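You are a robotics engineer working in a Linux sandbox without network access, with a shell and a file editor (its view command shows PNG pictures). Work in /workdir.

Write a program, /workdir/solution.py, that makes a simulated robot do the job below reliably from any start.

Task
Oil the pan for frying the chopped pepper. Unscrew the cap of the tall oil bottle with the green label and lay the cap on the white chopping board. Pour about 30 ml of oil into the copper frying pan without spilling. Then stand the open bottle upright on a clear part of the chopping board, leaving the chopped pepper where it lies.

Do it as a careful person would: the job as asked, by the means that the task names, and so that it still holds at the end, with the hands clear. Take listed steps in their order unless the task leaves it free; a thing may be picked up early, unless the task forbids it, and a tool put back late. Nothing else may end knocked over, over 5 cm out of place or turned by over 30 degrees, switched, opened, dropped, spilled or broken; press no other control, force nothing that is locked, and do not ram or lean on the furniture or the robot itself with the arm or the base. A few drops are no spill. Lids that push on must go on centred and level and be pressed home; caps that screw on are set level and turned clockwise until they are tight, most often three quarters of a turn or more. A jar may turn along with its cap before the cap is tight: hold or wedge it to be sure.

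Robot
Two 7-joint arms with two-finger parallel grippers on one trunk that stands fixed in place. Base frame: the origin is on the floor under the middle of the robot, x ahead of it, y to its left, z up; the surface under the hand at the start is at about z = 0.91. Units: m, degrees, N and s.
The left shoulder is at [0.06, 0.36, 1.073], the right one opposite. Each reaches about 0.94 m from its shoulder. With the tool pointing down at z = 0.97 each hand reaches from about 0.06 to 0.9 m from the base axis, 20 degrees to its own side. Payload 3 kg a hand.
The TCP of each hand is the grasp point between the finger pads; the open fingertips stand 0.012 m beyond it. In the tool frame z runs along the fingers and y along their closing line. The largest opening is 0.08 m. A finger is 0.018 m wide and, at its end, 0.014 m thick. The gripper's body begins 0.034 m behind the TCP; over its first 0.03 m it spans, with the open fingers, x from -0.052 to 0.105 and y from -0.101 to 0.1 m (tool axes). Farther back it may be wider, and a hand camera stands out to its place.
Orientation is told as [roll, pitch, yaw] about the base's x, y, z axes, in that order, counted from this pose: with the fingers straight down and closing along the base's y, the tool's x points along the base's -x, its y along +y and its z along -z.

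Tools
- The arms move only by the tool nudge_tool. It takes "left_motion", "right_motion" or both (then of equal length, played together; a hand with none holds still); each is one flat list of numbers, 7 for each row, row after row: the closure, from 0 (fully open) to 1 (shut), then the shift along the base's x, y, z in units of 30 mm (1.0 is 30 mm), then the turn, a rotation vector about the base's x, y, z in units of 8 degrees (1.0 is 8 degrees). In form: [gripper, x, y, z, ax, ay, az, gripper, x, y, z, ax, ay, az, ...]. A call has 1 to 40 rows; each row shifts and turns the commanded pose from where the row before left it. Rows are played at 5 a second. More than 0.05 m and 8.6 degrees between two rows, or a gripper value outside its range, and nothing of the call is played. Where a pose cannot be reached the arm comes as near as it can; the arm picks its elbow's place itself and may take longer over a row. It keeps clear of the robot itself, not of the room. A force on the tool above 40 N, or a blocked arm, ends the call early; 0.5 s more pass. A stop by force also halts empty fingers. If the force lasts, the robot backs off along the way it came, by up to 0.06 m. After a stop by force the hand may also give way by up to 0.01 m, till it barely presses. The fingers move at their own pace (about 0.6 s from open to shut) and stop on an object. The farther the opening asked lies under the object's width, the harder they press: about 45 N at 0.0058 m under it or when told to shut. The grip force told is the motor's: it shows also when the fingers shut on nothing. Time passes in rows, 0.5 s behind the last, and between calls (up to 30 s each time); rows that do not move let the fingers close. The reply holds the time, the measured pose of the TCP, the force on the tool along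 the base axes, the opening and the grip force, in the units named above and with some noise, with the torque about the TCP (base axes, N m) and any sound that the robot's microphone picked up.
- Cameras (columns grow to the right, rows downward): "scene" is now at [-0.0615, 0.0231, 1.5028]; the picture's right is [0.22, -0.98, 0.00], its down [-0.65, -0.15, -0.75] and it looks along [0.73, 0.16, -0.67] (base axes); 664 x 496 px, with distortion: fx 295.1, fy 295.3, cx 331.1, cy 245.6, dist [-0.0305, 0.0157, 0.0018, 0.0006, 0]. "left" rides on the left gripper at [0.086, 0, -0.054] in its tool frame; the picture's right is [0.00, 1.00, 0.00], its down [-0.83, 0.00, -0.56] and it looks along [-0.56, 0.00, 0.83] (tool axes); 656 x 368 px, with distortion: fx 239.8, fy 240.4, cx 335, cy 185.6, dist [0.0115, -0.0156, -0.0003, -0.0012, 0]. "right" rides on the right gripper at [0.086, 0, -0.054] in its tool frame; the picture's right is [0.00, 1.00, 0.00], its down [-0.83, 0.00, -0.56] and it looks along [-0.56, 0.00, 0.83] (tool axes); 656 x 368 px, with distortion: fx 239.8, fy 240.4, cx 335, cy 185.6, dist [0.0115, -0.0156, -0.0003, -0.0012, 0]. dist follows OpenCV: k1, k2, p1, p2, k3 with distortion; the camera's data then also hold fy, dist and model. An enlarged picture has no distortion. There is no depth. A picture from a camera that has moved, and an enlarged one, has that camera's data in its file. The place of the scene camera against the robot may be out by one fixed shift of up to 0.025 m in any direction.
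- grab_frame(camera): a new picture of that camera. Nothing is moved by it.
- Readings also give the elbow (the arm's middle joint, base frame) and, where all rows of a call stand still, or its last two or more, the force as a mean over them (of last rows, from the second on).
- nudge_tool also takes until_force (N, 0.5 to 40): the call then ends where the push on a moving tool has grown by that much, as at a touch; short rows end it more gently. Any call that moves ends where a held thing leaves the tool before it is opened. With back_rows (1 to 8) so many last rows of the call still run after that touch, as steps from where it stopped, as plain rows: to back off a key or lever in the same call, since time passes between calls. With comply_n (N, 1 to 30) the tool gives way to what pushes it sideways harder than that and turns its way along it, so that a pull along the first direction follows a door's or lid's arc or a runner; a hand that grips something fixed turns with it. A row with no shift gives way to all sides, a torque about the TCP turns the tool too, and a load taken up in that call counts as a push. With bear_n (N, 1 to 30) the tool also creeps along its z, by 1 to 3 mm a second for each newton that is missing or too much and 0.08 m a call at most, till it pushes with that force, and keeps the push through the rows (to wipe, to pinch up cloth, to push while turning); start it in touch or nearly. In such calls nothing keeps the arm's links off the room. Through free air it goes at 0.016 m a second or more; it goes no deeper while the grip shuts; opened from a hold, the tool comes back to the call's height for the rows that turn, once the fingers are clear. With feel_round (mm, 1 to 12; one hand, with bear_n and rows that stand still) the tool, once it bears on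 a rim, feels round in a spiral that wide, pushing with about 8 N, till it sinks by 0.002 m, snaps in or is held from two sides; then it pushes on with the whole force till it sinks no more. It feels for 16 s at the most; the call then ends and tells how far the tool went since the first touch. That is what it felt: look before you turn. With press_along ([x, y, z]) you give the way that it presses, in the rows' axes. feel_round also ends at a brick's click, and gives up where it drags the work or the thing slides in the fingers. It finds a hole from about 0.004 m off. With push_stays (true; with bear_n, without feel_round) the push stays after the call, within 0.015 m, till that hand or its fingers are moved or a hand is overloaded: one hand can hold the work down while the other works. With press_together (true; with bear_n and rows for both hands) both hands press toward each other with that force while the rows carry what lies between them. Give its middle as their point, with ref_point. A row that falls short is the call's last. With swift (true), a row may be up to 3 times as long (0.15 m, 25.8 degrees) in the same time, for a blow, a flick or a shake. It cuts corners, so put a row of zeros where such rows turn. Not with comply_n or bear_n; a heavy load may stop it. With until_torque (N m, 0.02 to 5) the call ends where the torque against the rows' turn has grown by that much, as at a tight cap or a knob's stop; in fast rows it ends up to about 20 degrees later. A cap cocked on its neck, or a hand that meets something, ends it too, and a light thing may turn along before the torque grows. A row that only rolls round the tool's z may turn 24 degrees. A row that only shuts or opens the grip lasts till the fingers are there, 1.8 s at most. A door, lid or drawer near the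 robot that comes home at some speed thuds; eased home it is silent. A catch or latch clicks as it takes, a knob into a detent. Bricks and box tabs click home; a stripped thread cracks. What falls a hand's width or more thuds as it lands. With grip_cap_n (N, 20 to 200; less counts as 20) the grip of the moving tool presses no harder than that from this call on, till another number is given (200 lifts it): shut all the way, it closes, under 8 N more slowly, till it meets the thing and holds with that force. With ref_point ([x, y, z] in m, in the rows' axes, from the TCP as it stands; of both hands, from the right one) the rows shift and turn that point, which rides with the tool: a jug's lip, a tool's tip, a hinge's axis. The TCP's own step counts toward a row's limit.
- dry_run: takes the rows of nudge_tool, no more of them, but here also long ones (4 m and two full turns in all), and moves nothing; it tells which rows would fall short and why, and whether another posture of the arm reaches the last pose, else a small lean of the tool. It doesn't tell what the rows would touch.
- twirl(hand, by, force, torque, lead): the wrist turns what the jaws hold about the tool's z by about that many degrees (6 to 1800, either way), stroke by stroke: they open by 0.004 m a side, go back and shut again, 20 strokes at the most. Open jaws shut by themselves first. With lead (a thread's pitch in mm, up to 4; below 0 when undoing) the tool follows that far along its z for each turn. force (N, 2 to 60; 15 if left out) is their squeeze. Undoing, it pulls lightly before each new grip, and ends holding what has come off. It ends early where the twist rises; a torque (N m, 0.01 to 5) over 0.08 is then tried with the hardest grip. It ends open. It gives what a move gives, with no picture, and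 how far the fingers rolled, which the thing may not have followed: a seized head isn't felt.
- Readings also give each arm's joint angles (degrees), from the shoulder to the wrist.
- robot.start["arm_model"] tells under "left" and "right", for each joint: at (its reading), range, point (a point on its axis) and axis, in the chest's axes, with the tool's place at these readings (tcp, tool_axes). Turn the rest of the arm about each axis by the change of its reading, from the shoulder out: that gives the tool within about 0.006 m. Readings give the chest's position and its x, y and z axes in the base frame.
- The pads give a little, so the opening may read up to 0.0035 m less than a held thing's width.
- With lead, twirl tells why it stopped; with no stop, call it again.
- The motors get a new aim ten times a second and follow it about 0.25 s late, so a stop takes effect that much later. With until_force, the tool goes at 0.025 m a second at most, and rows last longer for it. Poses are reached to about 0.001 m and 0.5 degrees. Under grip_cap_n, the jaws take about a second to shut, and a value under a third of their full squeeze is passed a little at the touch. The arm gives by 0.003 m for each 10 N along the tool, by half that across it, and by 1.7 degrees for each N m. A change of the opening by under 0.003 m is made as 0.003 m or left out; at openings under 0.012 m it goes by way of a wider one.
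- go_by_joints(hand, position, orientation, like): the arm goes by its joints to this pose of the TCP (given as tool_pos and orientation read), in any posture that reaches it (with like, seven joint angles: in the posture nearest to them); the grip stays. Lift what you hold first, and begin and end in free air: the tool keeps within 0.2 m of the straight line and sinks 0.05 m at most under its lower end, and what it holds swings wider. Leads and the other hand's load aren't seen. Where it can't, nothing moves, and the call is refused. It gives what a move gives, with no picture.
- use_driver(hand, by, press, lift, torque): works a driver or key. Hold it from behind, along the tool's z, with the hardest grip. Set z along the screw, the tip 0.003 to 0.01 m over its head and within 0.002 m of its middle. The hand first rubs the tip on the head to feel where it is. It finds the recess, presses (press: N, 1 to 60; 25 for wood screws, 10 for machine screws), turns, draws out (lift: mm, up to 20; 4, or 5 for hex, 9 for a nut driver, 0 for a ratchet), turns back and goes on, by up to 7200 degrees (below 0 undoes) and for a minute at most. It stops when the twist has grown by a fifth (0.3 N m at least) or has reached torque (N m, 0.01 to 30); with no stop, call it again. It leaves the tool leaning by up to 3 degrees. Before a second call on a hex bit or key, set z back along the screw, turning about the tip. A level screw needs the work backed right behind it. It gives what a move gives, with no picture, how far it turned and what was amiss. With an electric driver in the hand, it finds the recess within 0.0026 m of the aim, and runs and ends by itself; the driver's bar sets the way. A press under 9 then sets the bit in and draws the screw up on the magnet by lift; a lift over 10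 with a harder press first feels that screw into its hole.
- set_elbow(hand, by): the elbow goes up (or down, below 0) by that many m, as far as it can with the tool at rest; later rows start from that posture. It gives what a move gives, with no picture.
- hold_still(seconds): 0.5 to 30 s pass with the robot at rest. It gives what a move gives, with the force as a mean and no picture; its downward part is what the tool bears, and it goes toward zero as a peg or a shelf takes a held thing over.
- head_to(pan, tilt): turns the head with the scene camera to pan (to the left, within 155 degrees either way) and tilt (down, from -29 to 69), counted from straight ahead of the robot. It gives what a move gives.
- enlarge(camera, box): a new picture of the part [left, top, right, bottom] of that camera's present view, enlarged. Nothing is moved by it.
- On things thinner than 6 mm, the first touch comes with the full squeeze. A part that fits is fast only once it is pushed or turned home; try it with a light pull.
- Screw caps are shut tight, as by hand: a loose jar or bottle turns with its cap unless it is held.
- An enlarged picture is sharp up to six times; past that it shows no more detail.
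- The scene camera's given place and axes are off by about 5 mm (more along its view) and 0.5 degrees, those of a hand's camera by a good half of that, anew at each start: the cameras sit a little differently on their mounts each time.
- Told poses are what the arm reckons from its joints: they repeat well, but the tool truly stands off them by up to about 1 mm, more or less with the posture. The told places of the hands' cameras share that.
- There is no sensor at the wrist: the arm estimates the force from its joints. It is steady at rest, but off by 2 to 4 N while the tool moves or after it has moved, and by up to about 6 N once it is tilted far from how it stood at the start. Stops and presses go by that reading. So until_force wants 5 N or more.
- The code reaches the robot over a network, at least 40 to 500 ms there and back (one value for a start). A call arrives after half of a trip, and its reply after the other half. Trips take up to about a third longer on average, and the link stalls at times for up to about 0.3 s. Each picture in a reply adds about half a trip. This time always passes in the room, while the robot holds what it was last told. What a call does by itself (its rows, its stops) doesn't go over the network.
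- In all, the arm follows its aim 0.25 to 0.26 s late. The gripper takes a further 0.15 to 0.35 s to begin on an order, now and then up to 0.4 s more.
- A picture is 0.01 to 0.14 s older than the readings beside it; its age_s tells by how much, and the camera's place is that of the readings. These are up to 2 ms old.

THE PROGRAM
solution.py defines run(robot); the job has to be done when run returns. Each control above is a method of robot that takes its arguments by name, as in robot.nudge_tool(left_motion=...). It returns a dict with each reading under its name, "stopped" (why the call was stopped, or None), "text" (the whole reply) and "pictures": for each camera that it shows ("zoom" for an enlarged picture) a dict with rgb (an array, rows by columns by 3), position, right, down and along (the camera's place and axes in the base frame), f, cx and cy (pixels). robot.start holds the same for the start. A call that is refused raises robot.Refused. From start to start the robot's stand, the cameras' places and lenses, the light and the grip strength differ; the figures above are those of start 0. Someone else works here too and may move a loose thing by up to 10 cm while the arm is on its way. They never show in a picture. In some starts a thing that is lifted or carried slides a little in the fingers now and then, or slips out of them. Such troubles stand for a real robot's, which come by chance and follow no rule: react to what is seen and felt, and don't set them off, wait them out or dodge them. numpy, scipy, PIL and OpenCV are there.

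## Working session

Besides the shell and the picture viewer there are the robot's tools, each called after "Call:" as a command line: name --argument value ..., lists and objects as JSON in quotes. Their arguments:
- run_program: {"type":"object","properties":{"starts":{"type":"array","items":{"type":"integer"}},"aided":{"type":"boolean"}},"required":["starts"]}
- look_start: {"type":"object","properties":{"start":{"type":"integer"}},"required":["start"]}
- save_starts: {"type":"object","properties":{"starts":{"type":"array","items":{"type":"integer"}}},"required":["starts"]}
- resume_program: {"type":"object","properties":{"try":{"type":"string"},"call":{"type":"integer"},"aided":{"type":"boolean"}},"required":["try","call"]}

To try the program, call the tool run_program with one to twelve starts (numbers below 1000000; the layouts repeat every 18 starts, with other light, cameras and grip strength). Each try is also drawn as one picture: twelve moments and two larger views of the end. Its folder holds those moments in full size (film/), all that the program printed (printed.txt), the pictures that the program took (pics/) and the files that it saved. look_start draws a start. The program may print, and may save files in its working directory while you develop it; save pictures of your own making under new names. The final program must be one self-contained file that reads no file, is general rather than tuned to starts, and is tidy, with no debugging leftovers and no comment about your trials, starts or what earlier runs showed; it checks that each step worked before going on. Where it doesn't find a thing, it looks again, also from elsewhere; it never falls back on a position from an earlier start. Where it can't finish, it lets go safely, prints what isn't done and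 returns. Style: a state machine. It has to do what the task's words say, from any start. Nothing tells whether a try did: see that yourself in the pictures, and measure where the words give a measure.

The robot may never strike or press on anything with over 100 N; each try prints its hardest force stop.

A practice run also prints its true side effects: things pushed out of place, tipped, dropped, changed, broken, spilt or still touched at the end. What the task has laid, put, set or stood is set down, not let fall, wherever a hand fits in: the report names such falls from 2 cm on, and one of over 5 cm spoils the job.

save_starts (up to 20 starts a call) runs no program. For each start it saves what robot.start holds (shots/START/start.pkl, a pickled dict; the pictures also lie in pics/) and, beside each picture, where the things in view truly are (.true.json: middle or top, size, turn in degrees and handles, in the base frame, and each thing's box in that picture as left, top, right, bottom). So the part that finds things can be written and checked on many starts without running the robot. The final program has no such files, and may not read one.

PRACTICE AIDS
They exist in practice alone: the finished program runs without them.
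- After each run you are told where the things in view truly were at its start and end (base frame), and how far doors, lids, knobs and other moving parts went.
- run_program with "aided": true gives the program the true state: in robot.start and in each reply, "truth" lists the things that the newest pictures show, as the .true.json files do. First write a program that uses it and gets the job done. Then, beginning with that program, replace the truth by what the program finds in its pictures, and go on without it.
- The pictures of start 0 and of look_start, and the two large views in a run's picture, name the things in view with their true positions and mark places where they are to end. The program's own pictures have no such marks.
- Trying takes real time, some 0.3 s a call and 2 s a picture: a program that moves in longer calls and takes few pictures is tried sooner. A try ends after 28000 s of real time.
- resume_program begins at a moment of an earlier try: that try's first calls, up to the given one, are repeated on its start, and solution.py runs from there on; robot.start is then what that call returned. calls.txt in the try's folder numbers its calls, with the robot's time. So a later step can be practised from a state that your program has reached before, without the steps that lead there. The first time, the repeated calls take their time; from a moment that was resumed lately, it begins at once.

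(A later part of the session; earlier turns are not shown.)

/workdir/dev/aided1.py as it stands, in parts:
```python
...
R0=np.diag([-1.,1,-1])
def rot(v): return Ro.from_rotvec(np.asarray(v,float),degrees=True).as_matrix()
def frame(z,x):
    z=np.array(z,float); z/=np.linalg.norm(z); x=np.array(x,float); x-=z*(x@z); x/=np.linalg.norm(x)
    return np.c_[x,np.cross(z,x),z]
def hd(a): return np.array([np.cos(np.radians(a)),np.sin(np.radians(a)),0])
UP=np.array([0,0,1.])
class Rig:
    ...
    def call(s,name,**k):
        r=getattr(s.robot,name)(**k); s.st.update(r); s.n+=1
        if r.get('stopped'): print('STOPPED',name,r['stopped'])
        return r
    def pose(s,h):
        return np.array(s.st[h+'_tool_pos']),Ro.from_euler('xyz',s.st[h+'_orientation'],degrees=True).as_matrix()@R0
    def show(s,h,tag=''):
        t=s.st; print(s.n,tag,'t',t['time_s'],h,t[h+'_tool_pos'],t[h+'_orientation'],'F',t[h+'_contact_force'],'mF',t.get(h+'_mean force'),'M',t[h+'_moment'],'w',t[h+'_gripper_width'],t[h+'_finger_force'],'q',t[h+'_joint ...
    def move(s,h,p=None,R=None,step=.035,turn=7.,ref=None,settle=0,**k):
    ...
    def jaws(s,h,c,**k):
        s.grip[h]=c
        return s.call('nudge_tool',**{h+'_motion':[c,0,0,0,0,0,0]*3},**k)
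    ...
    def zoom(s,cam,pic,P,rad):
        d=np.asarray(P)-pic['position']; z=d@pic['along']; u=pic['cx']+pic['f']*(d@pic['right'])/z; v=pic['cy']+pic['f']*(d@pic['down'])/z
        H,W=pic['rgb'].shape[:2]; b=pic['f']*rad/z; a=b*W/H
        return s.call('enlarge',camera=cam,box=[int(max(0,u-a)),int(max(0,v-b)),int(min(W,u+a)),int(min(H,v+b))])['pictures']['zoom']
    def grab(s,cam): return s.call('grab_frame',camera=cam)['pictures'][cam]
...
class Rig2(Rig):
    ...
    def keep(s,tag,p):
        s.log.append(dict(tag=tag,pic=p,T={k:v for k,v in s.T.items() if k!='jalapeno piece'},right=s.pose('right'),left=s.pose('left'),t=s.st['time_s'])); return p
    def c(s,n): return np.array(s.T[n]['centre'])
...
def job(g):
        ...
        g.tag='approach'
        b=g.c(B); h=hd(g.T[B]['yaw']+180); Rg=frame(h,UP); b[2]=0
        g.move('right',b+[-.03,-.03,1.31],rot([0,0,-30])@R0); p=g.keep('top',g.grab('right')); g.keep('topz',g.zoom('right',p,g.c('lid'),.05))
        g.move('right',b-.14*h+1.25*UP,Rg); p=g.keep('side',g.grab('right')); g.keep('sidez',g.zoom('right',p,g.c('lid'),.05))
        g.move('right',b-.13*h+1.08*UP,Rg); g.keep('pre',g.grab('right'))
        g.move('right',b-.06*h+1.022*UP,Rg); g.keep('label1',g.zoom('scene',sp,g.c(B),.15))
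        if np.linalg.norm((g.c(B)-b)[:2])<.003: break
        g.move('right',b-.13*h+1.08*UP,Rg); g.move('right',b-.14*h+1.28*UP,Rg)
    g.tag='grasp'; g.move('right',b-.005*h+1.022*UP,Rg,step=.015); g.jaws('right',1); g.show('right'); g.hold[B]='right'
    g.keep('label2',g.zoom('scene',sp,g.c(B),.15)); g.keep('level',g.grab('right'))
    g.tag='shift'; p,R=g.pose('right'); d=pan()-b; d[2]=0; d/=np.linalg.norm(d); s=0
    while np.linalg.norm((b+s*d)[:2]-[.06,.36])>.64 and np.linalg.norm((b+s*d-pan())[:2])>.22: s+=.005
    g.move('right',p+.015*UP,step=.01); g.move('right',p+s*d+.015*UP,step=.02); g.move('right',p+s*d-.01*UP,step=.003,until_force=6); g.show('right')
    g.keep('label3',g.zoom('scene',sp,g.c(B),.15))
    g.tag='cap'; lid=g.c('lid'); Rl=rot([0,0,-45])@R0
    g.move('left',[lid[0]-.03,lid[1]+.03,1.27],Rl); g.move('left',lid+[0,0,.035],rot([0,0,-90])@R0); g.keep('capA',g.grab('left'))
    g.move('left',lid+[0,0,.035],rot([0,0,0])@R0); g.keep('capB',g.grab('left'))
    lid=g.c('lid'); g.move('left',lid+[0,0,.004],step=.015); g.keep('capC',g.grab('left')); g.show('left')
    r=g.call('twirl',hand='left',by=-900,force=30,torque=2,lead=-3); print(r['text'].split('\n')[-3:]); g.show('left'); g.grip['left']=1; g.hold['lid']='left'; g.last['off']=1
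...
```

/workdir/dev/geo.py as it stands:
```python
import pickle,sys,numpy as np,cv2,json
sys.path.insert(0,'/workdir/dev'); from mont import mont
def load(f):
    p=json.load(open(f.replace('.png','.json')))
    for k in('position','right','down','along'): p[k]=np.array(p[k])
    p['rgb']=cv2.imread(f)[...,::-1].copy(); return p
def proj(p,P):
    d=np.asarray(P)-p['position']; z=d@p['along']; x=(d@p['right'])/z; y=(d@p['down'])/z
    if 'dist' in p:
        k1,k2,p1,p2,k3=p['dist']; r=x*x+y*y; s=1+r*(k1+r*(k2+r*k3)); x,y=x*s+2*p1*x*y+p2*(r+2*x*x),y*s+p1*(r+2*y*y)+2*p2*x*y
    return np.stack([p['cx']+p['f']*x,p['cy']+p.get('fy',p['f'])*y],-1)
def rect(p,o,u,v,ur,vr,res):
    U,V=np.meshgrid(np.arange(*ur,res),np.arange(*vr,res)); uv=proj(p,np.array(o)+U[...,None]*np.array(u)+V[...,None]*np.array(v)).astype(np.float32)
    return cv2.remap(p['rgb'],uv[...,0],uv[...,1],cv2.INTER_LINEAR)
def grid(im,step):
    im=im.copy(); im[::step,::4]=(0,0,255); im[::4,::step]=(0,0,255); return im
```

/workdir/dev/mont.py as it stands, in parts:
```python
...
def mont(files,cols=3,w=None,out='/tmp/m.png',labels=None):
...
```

```bash
cd /workdir; head -5 runs/009_start1/printed.txt | cut -c1-260; grep -h EVENT runs/009_start*/printed.txt | cut -c1-150 | head -12; cat > /tmp/e.py <<'E'
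import sys; sys.path.insert(0,'/workdir/dev')
from geo import *
L=pickle.load(open('runs/009_start3/log.pkl','rb')); D={e['tag']:e for e in L}
tags=['label0','topz','side','sidez','label1','label2','capA','capB','capC','capD','board','capE','label4','label5','label7','end']
mont([D[t]['pic']['rgb'] for t in tags],4,400,labels=tags)
E
python3 /tmp/e.py
```

```text
17  t 18.2 right [0.5247, -0.1048, 1.0219] [-29.5, 90.0, -119.6] F [-2.3, -2.6, 4.8] mF [-2.3, -2.67, 4.9] M [-0.69, 0.07, 0.01] w 0.0614 52.9 q [5.6, 10.2, 1.1, 136.1, 95.5, 86.0, 33.6]
EVENT 20 20.4 shift nudge_tool olive oil bottle right [0.0321 0.0003 0.0048] -> [0.0162 0.0003 0.0048] yaw -90.0 tilt 0 R [0.5247, -0.1048, 1.0378] 0.0614 L [0.3942, 0.1151, 1.4044] 0.08
STOPPED nudge_tool stopped in row 4 (right hand): the force on the tool changed by as much as was asked; the commanded pose now lies on the row's line, as far along as the tool got
22  t 22.9 right [0.5252, -0.0873, 1.0378] [22.2, 89.7, -68.1] F [-0.4, -4.0, 6.6] mF [-2.3, -2.67, 4.9] M [-1.03, 0.1, 0.31] w 0.0614 53.3 q [6.8, 8.3, 2.4, 135.9, 97.3, 84.0, 35.3]
30  t 34.6 left [0.5254, -0.0812, 1.1964] [0.1, -0.1, 0.0] F [-0.7, 0.6, -0.3] mF [0.37, 0.12, -0.58] M [-0.05, -0.25, -0.15] w 0.08 0.1 q [33.6, 15.7, 11.9, 79.8, -3.3, 84.9, 45.4]
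EVENT 20 20.4 shift nudge_tool olive oil bottle right [0.0321 0.0003 0.0048] -> [0.0162 0.0003 0.0048] yaw -90.0 tilt 0 R [0.5247, -0.1048, 1.0378] 0.
EVENT 48 95.5 to pan nudge_tool olive oil bottle right [ 0.0317 -0.      0.0049] -> [ 0.0292 -0.      0.0052] yaw -65.0 tilt 0 R [0.6062, 0.0332, 1.06
EVENT 57 104.0 pour nudge_tool olive oil bottle right [ 0.0292 -0.      0.0052] -> [0.0268 0.     0.0042] yaw -65.0 tilt 65 R [0.5851, 0.0781, 1.0297]
EVENT 94 130.9 to board nudge_tool olive oil bottle right [0.0268 0.     0.0042] -> [0.0242 0.0005 0.004 ] yaw -65.0 tilt 3 R [0.6072, 0.0331, 1.0688]
EVENT 97 134.8 to board nudge_tool olive oil bottle right [0.0242 0.0005 0.004 ] -> [ 0.0173 -0.0006  0.0048] yaw -110.0 tilt 2 R [0.7579, -0.1997, 1.
EVENT 50 109.9 to pan nudge_tool olive oil bottle right [0.032  0.0003 0.0049] -> [ 0.0297 -0.0006  0.0046] yaw -65.0 tilt 55 R [0.635, 0.0779, 1.0507
```

View /tmp/m.png

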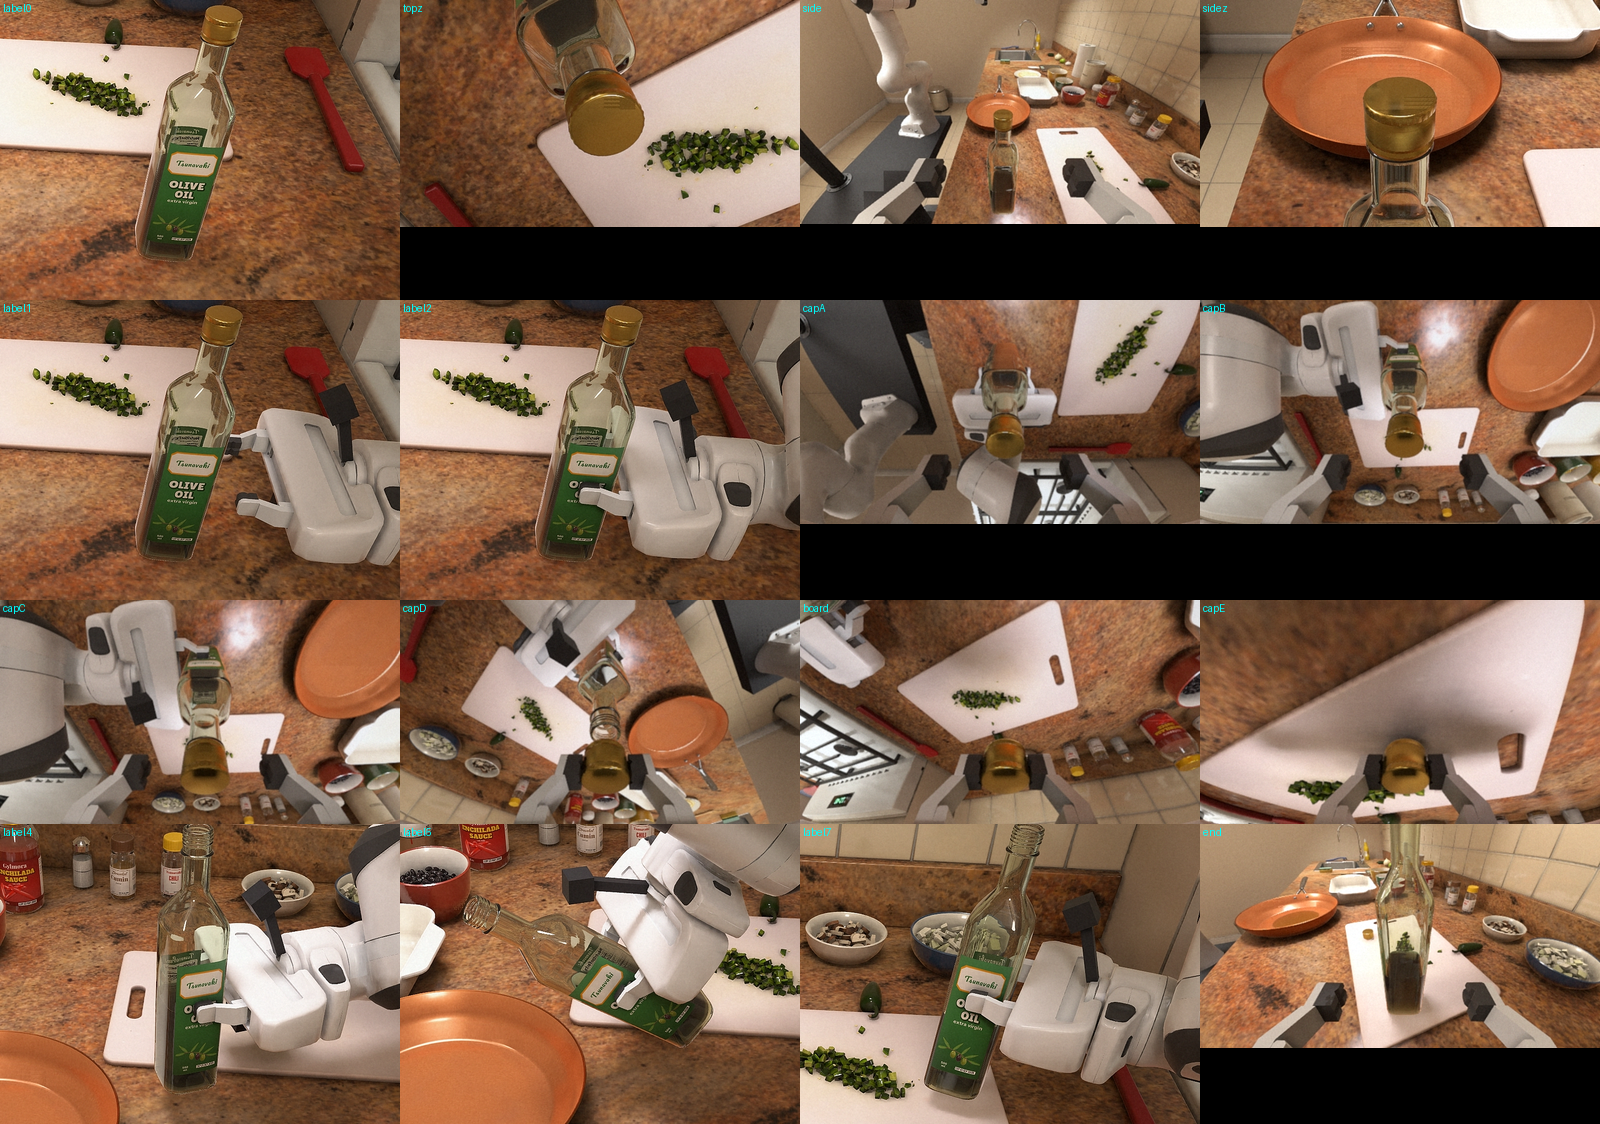

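```bash
cd /workdir; python3 - <<'E'
s=open('dev/aided1.py').read()
s=s.replace("        if r.get('stopped'): print('STOPPED',name,r['stopped'])","        if r.get('stopped') and 'as much as was asked' not in r['stopped']: print('STOPPED',name,r['stopped'])")
i=s.index("    g.tag='shift'")
s=s[:i]+'''    g.tag='lift'; p,R=g.pose('right')
    for k in range(3): g.move('right',p+.015*(k+1)*UP,step=.01)
    g.move('right',p+.04*UP+[0,.08,0],step=.02); g.keep('label3',g.zoom('scene',sp,g.c(B),.15))
    g.move('right',p+.04*UP+[.05,.08,0],frame(hd(60),UP),step=.02)
    g.tag='front'; n=hd(150); q,R=g.pose('right'); c=q+.005*R[:,2]
    Rl=rot([0,0,-30])@R0
    g.move('left',c+.17*n+.25*UP,Rl); g.move('left',c+.17*n+.06*UP,rot([0,0,-30])@rot([0,-35,0])@R0)
    p=g.keep('front',g.grab('left')); g.keep('frontz',g.zoom('left',p,c+.03*UP,.13))
'''
s=s.replace("g.jaws('right',1); g.show('right');","g.jaws('right',1);")
open('solution.py','w').write(s)
E
```

```text
(no output)
```

Call:
run_program --starts '[7,8,9,10,11,12,13,14]' --aided true

```text
start 7: the program ran to its end; ended at 29 s after 29 calls; force stops 0; side effects: oil is still touched; picture: runs/010_start7/film.png
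truly, at the start (base frame, m): olive oil bottle middle [0.525, -0.1, 1.054], turned -90.0 degrees; frying pan middle [0.505, 0.397, 0.953], turned -90.0 degrees; chopping board top [0.81, -0.02, 0.919], turned -88.0 degrees; lid middle [0.525, -0.1, 1.191], turned -90.0 degrees
truly, at the end (base frame, m): olive oil bottle middle [0.577, -0.021, 1.094], turned -120.0 degrees; frying pan middle [0.505, 0.397, 0.953], turned -90.0 degrees; chopping board top [0.81, -0.02, 0.919], turned -88.0 degrees; lid middle [0.576, -0.02, 1.231], turned -120.0 degrees; jalapeno piece middle [0.756, -0.06, 0.922], turned -85.0 degrees; jalapeno piece middle [0.756, -0.068, 0.922], turned -93.0 degrees; jalapeno piece middle [0.766, -0.046, 0.928], turned -124.0 degrees; jalapeno piece middle [0.761, -0.076, 0.921], turned -91.0 degrees; jalapeno piece middle [0.767, -0.045, 0.922], turned -90.0 degrees; jalapeno piece middle [0.765, -0.063, 0.922], turned -89.0 degrees; jalapeno piece middle [0.762, -0.081, 0.923], turned -91.0 degrees; jalapeno piece middle [0.771, -0.061, 0.928], turned -113.0 degrees; jalapeno piece middle [0.772, -0.053, 0.926], turned -80.0 degrees; jalapeno piece middle [0.771, -0.035, 0.922], turned -92.0 degrees; jalapeno piece middle [0.776, -0.037, 0.927], turned -87.0 degrees; jalapeno piece middle [0.765, -0.088, 0.922], turned -91.0 degrees
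truly, parts that move: top drawer unit drawer slides from 0 (shut) to 475 (open) mm: 0 at the start, 0 to 0 on the way, 0 at the end; gas range front left knob turns from 0 (shut) to 160 (open) degrees: 0 at the start, 0 to 0 on the way, 0 at the end

start 8: the program ran to its end; ended at 36 s after 29 calls; force stops 0; side effects: oil is still touched; picture: runs/010_start8/film.png
truly, at the start (base frame, m): olive oil bottle middle [0.575, -0.15, 1.054], turned -90.0 degrees; frying pan middle [0.555, 0.347, 0.953], turned -90.0 degrees; chopping board top [0.86, -0.07, 0.919], turned -88.0 degrees; lid middle [0.575, -0.15, 1.191], turned -90.0 degrees
truly, at the end (base frame, m): olive oil bottle middle [0.627, -0.071, 1.094], turned -119.0 degrees; frying pan middle [0.555, 0.347, 0.953], turned -90.0 degrees; chopping board top [0.86, -0.07, 0.919], turned -88.0 degrees; lid middle [0.626, -0.071, 1.231], turned -119.0 degrees; jalapeno piece middle [0.806, -0.11, 0.922], turned -85.0 degrees; jalapeno piece middle [0.806, -0.118, 0.922], turned -93.0 degrees; jalapeno piece middle [0.816, -0.096, 0.928], turned -124.0 degrees; jalapeno piece middle [0.811, -0.126, 0.921], turned -91.0 degrees; jalapeno piece middle [0.817, -0.094, 0.922], turned -90.0 degrees; jalapeno piece middle [0.815, -0.113, 0.922], turned -89.0 degrees; jalapeno piece middle [0.812, -0.13, 0.923], turned -91.0 degrees; jalapeno piece middle [0.822, -0.111, 0.928], turned -113.0 degrees; jalapeno piece middle [0.822, -0.103, 0.926], turned -80.0 degrees; jalapeno piece middle [0.821, -0.085, 0.922], turned -92.0 degrees; jalapeno piece middle [0.826, -0.087, 0.927], turned -87.0 degrees; jalapeno piece middle [0.815, -0.138, 0.922], turned -91.0 degrees
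truly, parts that move: top drawer unit drawer slides from 0 (shut) to 475 (open) mm: 0 at the start, 0 to 0 on the way, 0 at the end; gas range front left knob turns from 0 (shut) to 160 (open) degrees: 0 at the start, 0 to 0 on the way, 0 at the end

start 9: the program ran to its end; ended at 29 s after 29 calls; force stops 0; side effects: oil is still touched; picture: runs/010_start9/film.png
truly, at the start (base frame, m): olive oil bottle middle [0.525, -0.15, 1.054], turned -90.0 degrees; frying pan middle [0.505, 0.347, 0.953], turned -90.0 degrees; chopping board top [0.81, -0.07, 0.919], turned -88.0 degrees; lid middle [0.525, -0.15, 1.191], turned -90.0 degrees
truly, at the end (base frame, m): olive oil bottle middle [0.578, -0.07, 1.094], turned -120.0 degrees; frying pan middle [0.505, 0.347, 0.953], turned -90.0 degrees; chopping board top [0.81, -0.07, 0.919], turned -88.0 degrees; lid middle [0.577, -0.071, 1.231], turned -120.0 degrees; jalapeno piece middle [0.756, -0.11, 0.922], turned -85.0 degrees; jalapeno piece middle [0.756, -0.118, 0.922], turned -93.0 degrees; jalapeno piece middle [0.766, -0.096, 0.928], turned -124.0 degrees; jalapeno piece middle [0.761, -0.126, 0.921], turned -91.0 degrees; jalapeno piece middle [0.767, -0.094, 0.922], turned -90.0 degrees; jalapeno piece middle [0.765, -0.113, 0.922], turned -89.0 degrees; jalapeno piece middle [0.762, -0.13, 0.923], turned -91.0 degrees; jalapeno piece middle [0.772, -0.111, 0.928], turned -113.0 degrees; jalapeno piece middle [0.772, -0.103, 0.926], turned -80.0 degrees; jalapeno piece middle [0.771, -0.085, 0.922], turned -92.0 degrees; jalapeno piece middle [0.776, -0.087, 0.927], turned -87.0 degrees; jalapeno piece middle [0.765, -0.138, 0.922], turned -91.0 degrees
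truly, parts that move: top drawer unit drawer slides from 0 (shut) to 475 (open) mm: 0 at the start, 0 to 0 on the way, 0 at the end; gas range front left knob turns from 0 (shut) to 160 (open) degrees: 0 at the start, 0 to 0 on the way, 0 at the end

start 10: the program ran to its end; ended at 28 s after 29 calls; force stops 0; side effects: oil is still touched; picture: runs/010_start10/film.png
truly, at the start (base frame, m): olive oil bottle middle [0.525, -0.1, 1.054], turned -90.0 degrees; frying pan middle [0.505, 0.397, 0.953], turned -90.0 degrees; chopping board top [0.81, -0.02, 0.919], turned -88.0 degrees; lid middle [0.525, -0.1, 1.191], turned -90.0 degrees
truly, at the end (base frame, m): olive oil bottle middle [0.577, -0.021, 1.095], turned -120.0 degrees; frying pan middle [0.505, 0.397, 0.953], turned -90.0 degrees; chopping board top [0.81, -0.02, 0.919], turned -88.0 degrees; lid middle [0.577, -0.021, 1.232], turned -120.0 degrees; jalapeno piece middle [0.756, -0.06, 0.922], turned -85.0 degrees; jalapeno piece middle [0.756, -0.068, 0.922], turned -93.0 degrees; jalapeno piece middle [0.766, -0.046, 0.928], turned -124.0 degrees; jalapeno piece middle [0.761, -0.076, 0.921], turned -91.0 degrees; jalapeno piece middle [0.767, -0.045, 0.922], turned -90.0 degrees; jalapeno piece middle [0.765, -0.063, 0.922], turned -89.0 degrees; jalapeno piece middle [0.762, -0.081, 0.923], turned -91.0 degrees; jalapeno piece middle [0.771, -0.061, 0.928], turned -113.0 degrees; jalapeno piece middle [0.772, -0.053, 0.926], turned -80.0 degrees; jalapeno piece middle [0.771, -0.035, 0.922], turned -92.0 degrees; jalapeno piece middle [0.776, -0.037, 0.927], turned -87.0 degrees; jalapeno piece middle [0.765, -0.088, 0.922], turned -91.0 degrees
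truly, parts that move: top drawer unit drawer slides from 0 (shut) to 475 (open) mm: 0 at the start, 0 to 0 on the way, 0 at the end; gas range front left knob turns from 0 (shut) to 160 (open) degrees: 0 at the start, 0 to 0 on the way, 0 at the end

start 11: the program ran to its end; ended at 28 s after 29 calls; force stops 0; side effects: oil is still touched; picture: runs/010_start11/film.png
truly, at the start (base frame, m): olive oil bottle middle [0.575, -0.15, 1.054], turned -90.0 degrees; frying pan middle [0.555, 0.347, 0.953], turned -90.0 degrees; chopping board top [0.86, -0.07, 0.919], turned -88.0 degrees; lid middle [0.575, -0.15, 1.191], turned -90.0 degrees
truly, at the end (base frame, m): olive oil bottle middle [0.627, -0.071, 1.094], turned -120.0 degrees; frying pan middle [0.555, 0.347, 0.953], turned -90.0 degrees; chopping board top [0.86, -0.07, 0.919], turned -88.0 degrees; lid middle [0.627, -0.071, 1.231], turned -120.0 degrees; jalapeno piece middle [0.806, -0.11, 0.922], turned -85.0 degrees; jalapeno piece middle [0.806, -0.118, 0.922], turned -93.0 degrees; jalapeno piece middle [0.816, -0.096, 0.928], turned -124.0 degrees; jalapeno piece middle [0.811, -0.126, 0.921], turned -91.0 degrees; jalapeno piece middle [0.817, -0.094, 0.922], turned -90.0 degrees; jalapeno piece middle [0.815, -0.113, 0.922], turned -89.0 degrees; jalapeno piece middle [0.812, -0.13, 0.923], turned -91.0 degrees; jalapeno piece middle [0.822, -0.111, 0.928], turned -113.0 degrees; jalapeno piece middle [0.822, -0.103, 0.926], turned -80.0 degrees; jalapeno piece middle [0.821, -0.085, 0.922], turned -92.0 degrees; jalapeno piece middle [0.826, -0.087, 0.927], turned -87.0 degrees; jalapeno piece middle [0.815, -0.138, 0.922], turned -91.0 degrees
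truly, parts that move: top drawer unit drawer slides from 0 (shut) to 475 (open) mm: 0 at the start, 0 to 0 on the way, 0 at the end; gas range front left knob turns from 0 (shut) to 160 (open) degrees: 0 at the start, 0 to 0 on the way, 0 at the end

start 12: the program ran to its end; ended at 29 s after 29 calls; force stops 0; side effects: oil is still touched; picture: runs/010_start12/film.png
truly, at the start (base frame, m): olive oil bottle middle [0.525, -0.15, 1.054], turned -90.0 degrees; frying pan middle [0.505, 0.347, 0.953], turned -90.0 degrees; chopping board top [0.81, -0.07, 0.919], turned -88.0 degrees; lid middle [0.525, -0.15, 1.191], turned -90.0 degrees
truly, at the end (base frame, m): olive oil bottle middle [0.577, -0.071, 1.094], turned -120.0 degrees; frying pan middle [0.505, 0.347, 0.953], turned -90.0 degrees; chopping board top [0.81, -0.07, 0.919], turned -88.0 degrees; lid middle [0.577, -0.071, 1.232], turned -120.0 degrees; jalapeno piece middle [0.756, -0.11, 0.922], turned -85.0 degrees; jalapeno piece middle [0.756, -0.118, 0.922], turned -93.0 degrees; jalapeno piece middle [0.766, -0.096, 0.928], turned -124.0 degrees; jalapeno piece middle [0.761, -0.126, 0.921], turned -91.0 degrees; jalapeno piece middle [0.767, -0.094, 0.922], turned -90.0 degrees; jalapeno piece middle [0.765, -0.113, 0.922], turned -89.0 degrees; jalapeno piece middle [0.762, -0.13, 0.923], turned -91.0 degrees; jalapeno piece middle [0.772, -0.111, 0.928], turned -113.0 degrees; jalapeno piece middle [0.772, -0.103, 0.926], turned -80.0 degrees; jalapeno piece middle [0.771, -0.085, 0.922], turned -92.0 degrees; jalapeno piece middle [0.776, -0.087, 0.927], turned -87.0 degrees; jalapeno piece middle [0.765, -0.138, 0.922], turned -91.0 degrees
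truly, parts that move: top drawer unit drawer slides from 0 (shut) to 475 (open) mm: 0 at the start, 0 to 0 on the way, 0 at the end; gas range front left knob turns from 0 (shut) to 160 (open) degrees: 0 at the start, 0 to 0 on the way, 0 at the end

start 13: the program ran to its end; ended at 30 s after 29 calls; force stops 0; side effects: oil is still touched; picture: runs/010_start13/film.png
truly, at the start (base frame, m): olive oil bottle middle [0.525, -0.1, 1.054], turned -90.0 degrees; frying pan middle [0.505, 0.397, 0.953], turned -90.0 degrees; chopping board top [0.81, -0.02, 0.919], turned -88.0 degrees; lid middle [0.525, -0.1, 1.191], turned -90.0 degrees
truly, at the end (base frame, m): olive oil bottle middle [0.571, -0.022, 1.054], turned -120.0 degrees; frying pan middle [0.505, 0.397, 0.953], turned -90.0 degrees; chopping board top [0.81, -0.02, 0.919], turned -88.0 degrees; lid middle [0.596, 0.014, 1.184], turned -120.0 degrees; jalapeno piece middle [0.756, -0.06, 0.922], turned -85.0 degrees; jalapeno piece middle [0.756, -0.068, 0.922], turned -93.0 degrees; jalapeno piece middle [0.766, -0.046, 0.928], turned -124.0 degrees; jalapeno piece middle [0.767, -0.044, 0.922], turned -90.0 degrees; jalapeno piece middle [0.761, -0.076, 0.921], turned -91.0 degrees; jalapeno piece middle [0.765, -0.063, 0.922], turned -89.0 degrees; jalapeno piece middle [0.762, -0.08, 0.923], turned -91.0 degrees; jalapeno piece middle [0.772, -0.061, 0.928], turned -113.0 degrees; jalapeno piece middle [0.771, -0.035, 0.922], turned -92.0 degrees; jalapeno piece middle [0.772, -0.053, 0.926], turned -80.0 degrees; jalapeno piece middle [0.776, -0.037, 0.927], turned -87.0 degrees; jalapeno piece middle [0.765, -0.088, 0.922], turned -91.0 degrees
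truly, parts that move: top drawer unit drawer slides from 0 (shut) to 475 (open) mm: 0 at the start, 0 to 0 on the way, 0 at the end; gas range front left knob turns from 0 (shut) to 160 (open) degrees: 0 at the start, 0 to 0 on the way, 0 at the end
EVENT 22 20.0 lift nudge_tool olive oil bottle right [ 0.0325 -0.0001  0.0048] -> [-0.014  -0.0004  0.0034] yaw -90.0 tilt 1 R [0.5254, -0.1044, 1.068] 0.0615 L [0.4402, 0.2048, 1.4074] 0.0799
EVENT 23 21.9 lift nudge_tool olive oil bottle right [-0.014  -0.0004  0.0034] -> [-0.0123  0.     -0.0007] yaw -90.0 tilt 20 R [0.5259, -0.0279, 1.0653] 0.0615 L [0.44, 0.2047, 1.4075] 0.0799

start 14: the program ran to its end; ended at 28 s after 29 calls; force stops 0; side effects: oil is still touched; picture: runs/010_start14/film.png
truly, at the start (base frame, m): olive oil bottle middle [0.575, -0.15, 1.054], turned -90.0 degrees; frying pan middle [0.555, 0.347, 0.953], turned -90.0 degrees; chopping board top [0.86, -0.07, 0.919], turned -88.0 degrees; lid middle [0.575, -0.15, 1.191], turned -90.0 degrees
truly, at the end (base frame, m): olive oil bottle middle [0.628, -0.072, 1.094], turned -120.0 degrees; frying pan middle [0.555, 0.347, 0.953], turned -90.0 degrees; chopping board top [0.86, -0.07, 0.919], turned -88.0 degrees; lid middle [0.627, -0.072, 1.232], turned -120.0 degrees; jalapeno piece middle [0.806, -0.11, 0.922], turned -85.0 degrees; jalapeno piece middle [0.806, -0.118, 0.922], turned -93.0 degrees; jalapeno piece middle [0.816, -0.096, 0.928], turned -124.0 degrees; jalapeno piece middle [0.811, -0.126, 0.921], turned -91.0 degrees; jalapeno piece middle [0.817, -0.095, 0.922], turned -90.0 degrees; jalapeno piece middle [0.815, -0.113, 0.922], turned -89.0 degrees; jalapeno piece middle [0.812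, -0.131, 0.923], turned -91.0 degrees; jalapeno piece middle [0.821, -0.111, 0.928], turned -113.0 degrees; jalapeno piece middle [0.822, -0.103, 0.926], turned -80.0 degrees; jalapeno piece middle [0.821, -0.085, 0.922], turned -92.0 degrees; jalapeno piece middle [0.826, -0.087, 0.927], turned -87.0 degrees; jalapeno piece middle [0.815, -0.138, 0.922], turned -91.0 degrees
truly, parts that move: top drawer unit drawer slides from 0 (shut) to 475 (open) mm: 0 at the start, 0 to 0 on the way, 0 at the end; gas range front left knob turns from 0 (shut) to 160 (open) degrees: 0 at the start, 0 to 0 on the way, 0 at the end
```

```bash
cd /workdir; cat > /tmp/e.py <<'E'
import sys; sys.path.insert(0,'/workdir/dev')
from geo import *
def hd(a): return np.array([np.cos(np.radians(a)),np.sin(np.radians(a)),0])
acc=[]
for s in (7,8,9,10,11,12,14):
    L=pickle.load(open(f'runs/010_start{s}/log.pkl','rb')); D={e['tag']:e for e in L}; e=D['frontz']; b=e['T']['olive oil bottle']
    c=np.array(b['centre']); c[2]-=.144; h=hd(b['yaw']+180); n=hd(b['yaw']+270)
    a=rect(e['pic'],c+.031*n,-h,[0,0,-1],(-.05,.05),(-.31,.01),.0005); acc.append(a)
    f=a.astype(float); g=(f[...,1]-f[...,0])/(f[...,1]+f[...,0]+10)
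    zz=.31-np.arange(len(g))*.0005; xx=-.05+np.arange(g.shape[1])*.0005
    col=g[:,(xx>-.02)&(xx<-.005)].mean(1)>.08; row=g[(zz>.035)&(zz<.06)].mean(0)>.08
    print(s,'z edges',zz[1:][np.diff(col)].round(4),'x',xx[1:][np.diff(row)].round(4))
b=[]
for s in (7,8,9):
    L=pickle.load(open(f'runs/010_start{s}/log.pkl','rb')); D={e['tag']:e for e in L}; e=D['sidez']; c=np.array(e['T']['lid']['centre']); c[2]=.91
    b.append(grid(rect(e['pic'],c,[1,0,0],[0,0,-1],(-.05,.05),(-.32,-.213),.0005),20)[:213])
o=np.hstack([grid(acc[0],20),grid(acc[2],20),grid(np.mean(acc,0).astype(np.uint8),20),np.vstack(b+[np.zeros((1,200,3),np.uint8)])])
cv2.imwrite('/tmp/m.png',o[...,::-1])
E
python3 /tmp/e.py
```

```text
7 z edges [0.168  0.16   0.13   0.1215 0.112  0.0955 0.0935 0.0625 0.06   0.0435
 0.0365 0.034 ] x [-0.024  -0.0075 -0.0035 -0.002 ]
8 z edges [0.1645 0.1575 0.127  0.119  0.1095 0.06   0.0565 0.0415] x [-0.02  -0.011]
9 z edges [0.1645 0.157  0.1265 0.1185 0.1085 0.092  0.0895 0.0585 0.056  0.04
 0.033  0.03  ] x [-0.025  -0.0085 -0.0045 -0.0025  0.022   0.0235]
10 z edges [0.1635 0.156  0.126  0.118  0.096  0.0925 0.089  0.058  0.047  0.04  ] x [-0.0285 -0.013  -0.008  -0.007 ]
11 z edges [0.163  0.1555 0.126  0.1175 0.1095 0.06   0.0585 0.0415 0.0395 0.032 ] x [-0.024  -0.0015  0.021   0.0235]
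12 z edges [0.1615 0.1545 0.124  0.117  0.094  0.0915 0.0875 0.0595 0.0465 0.041 ] x [-0.0255 -0.0195]
14 z edges [0.1715 0.164  0.133  0.125  0.1155 0.098  0.097  0.065  0.0625 0.0455
 0.0395 0.036 ] x [-0.023  -0.0005]
```

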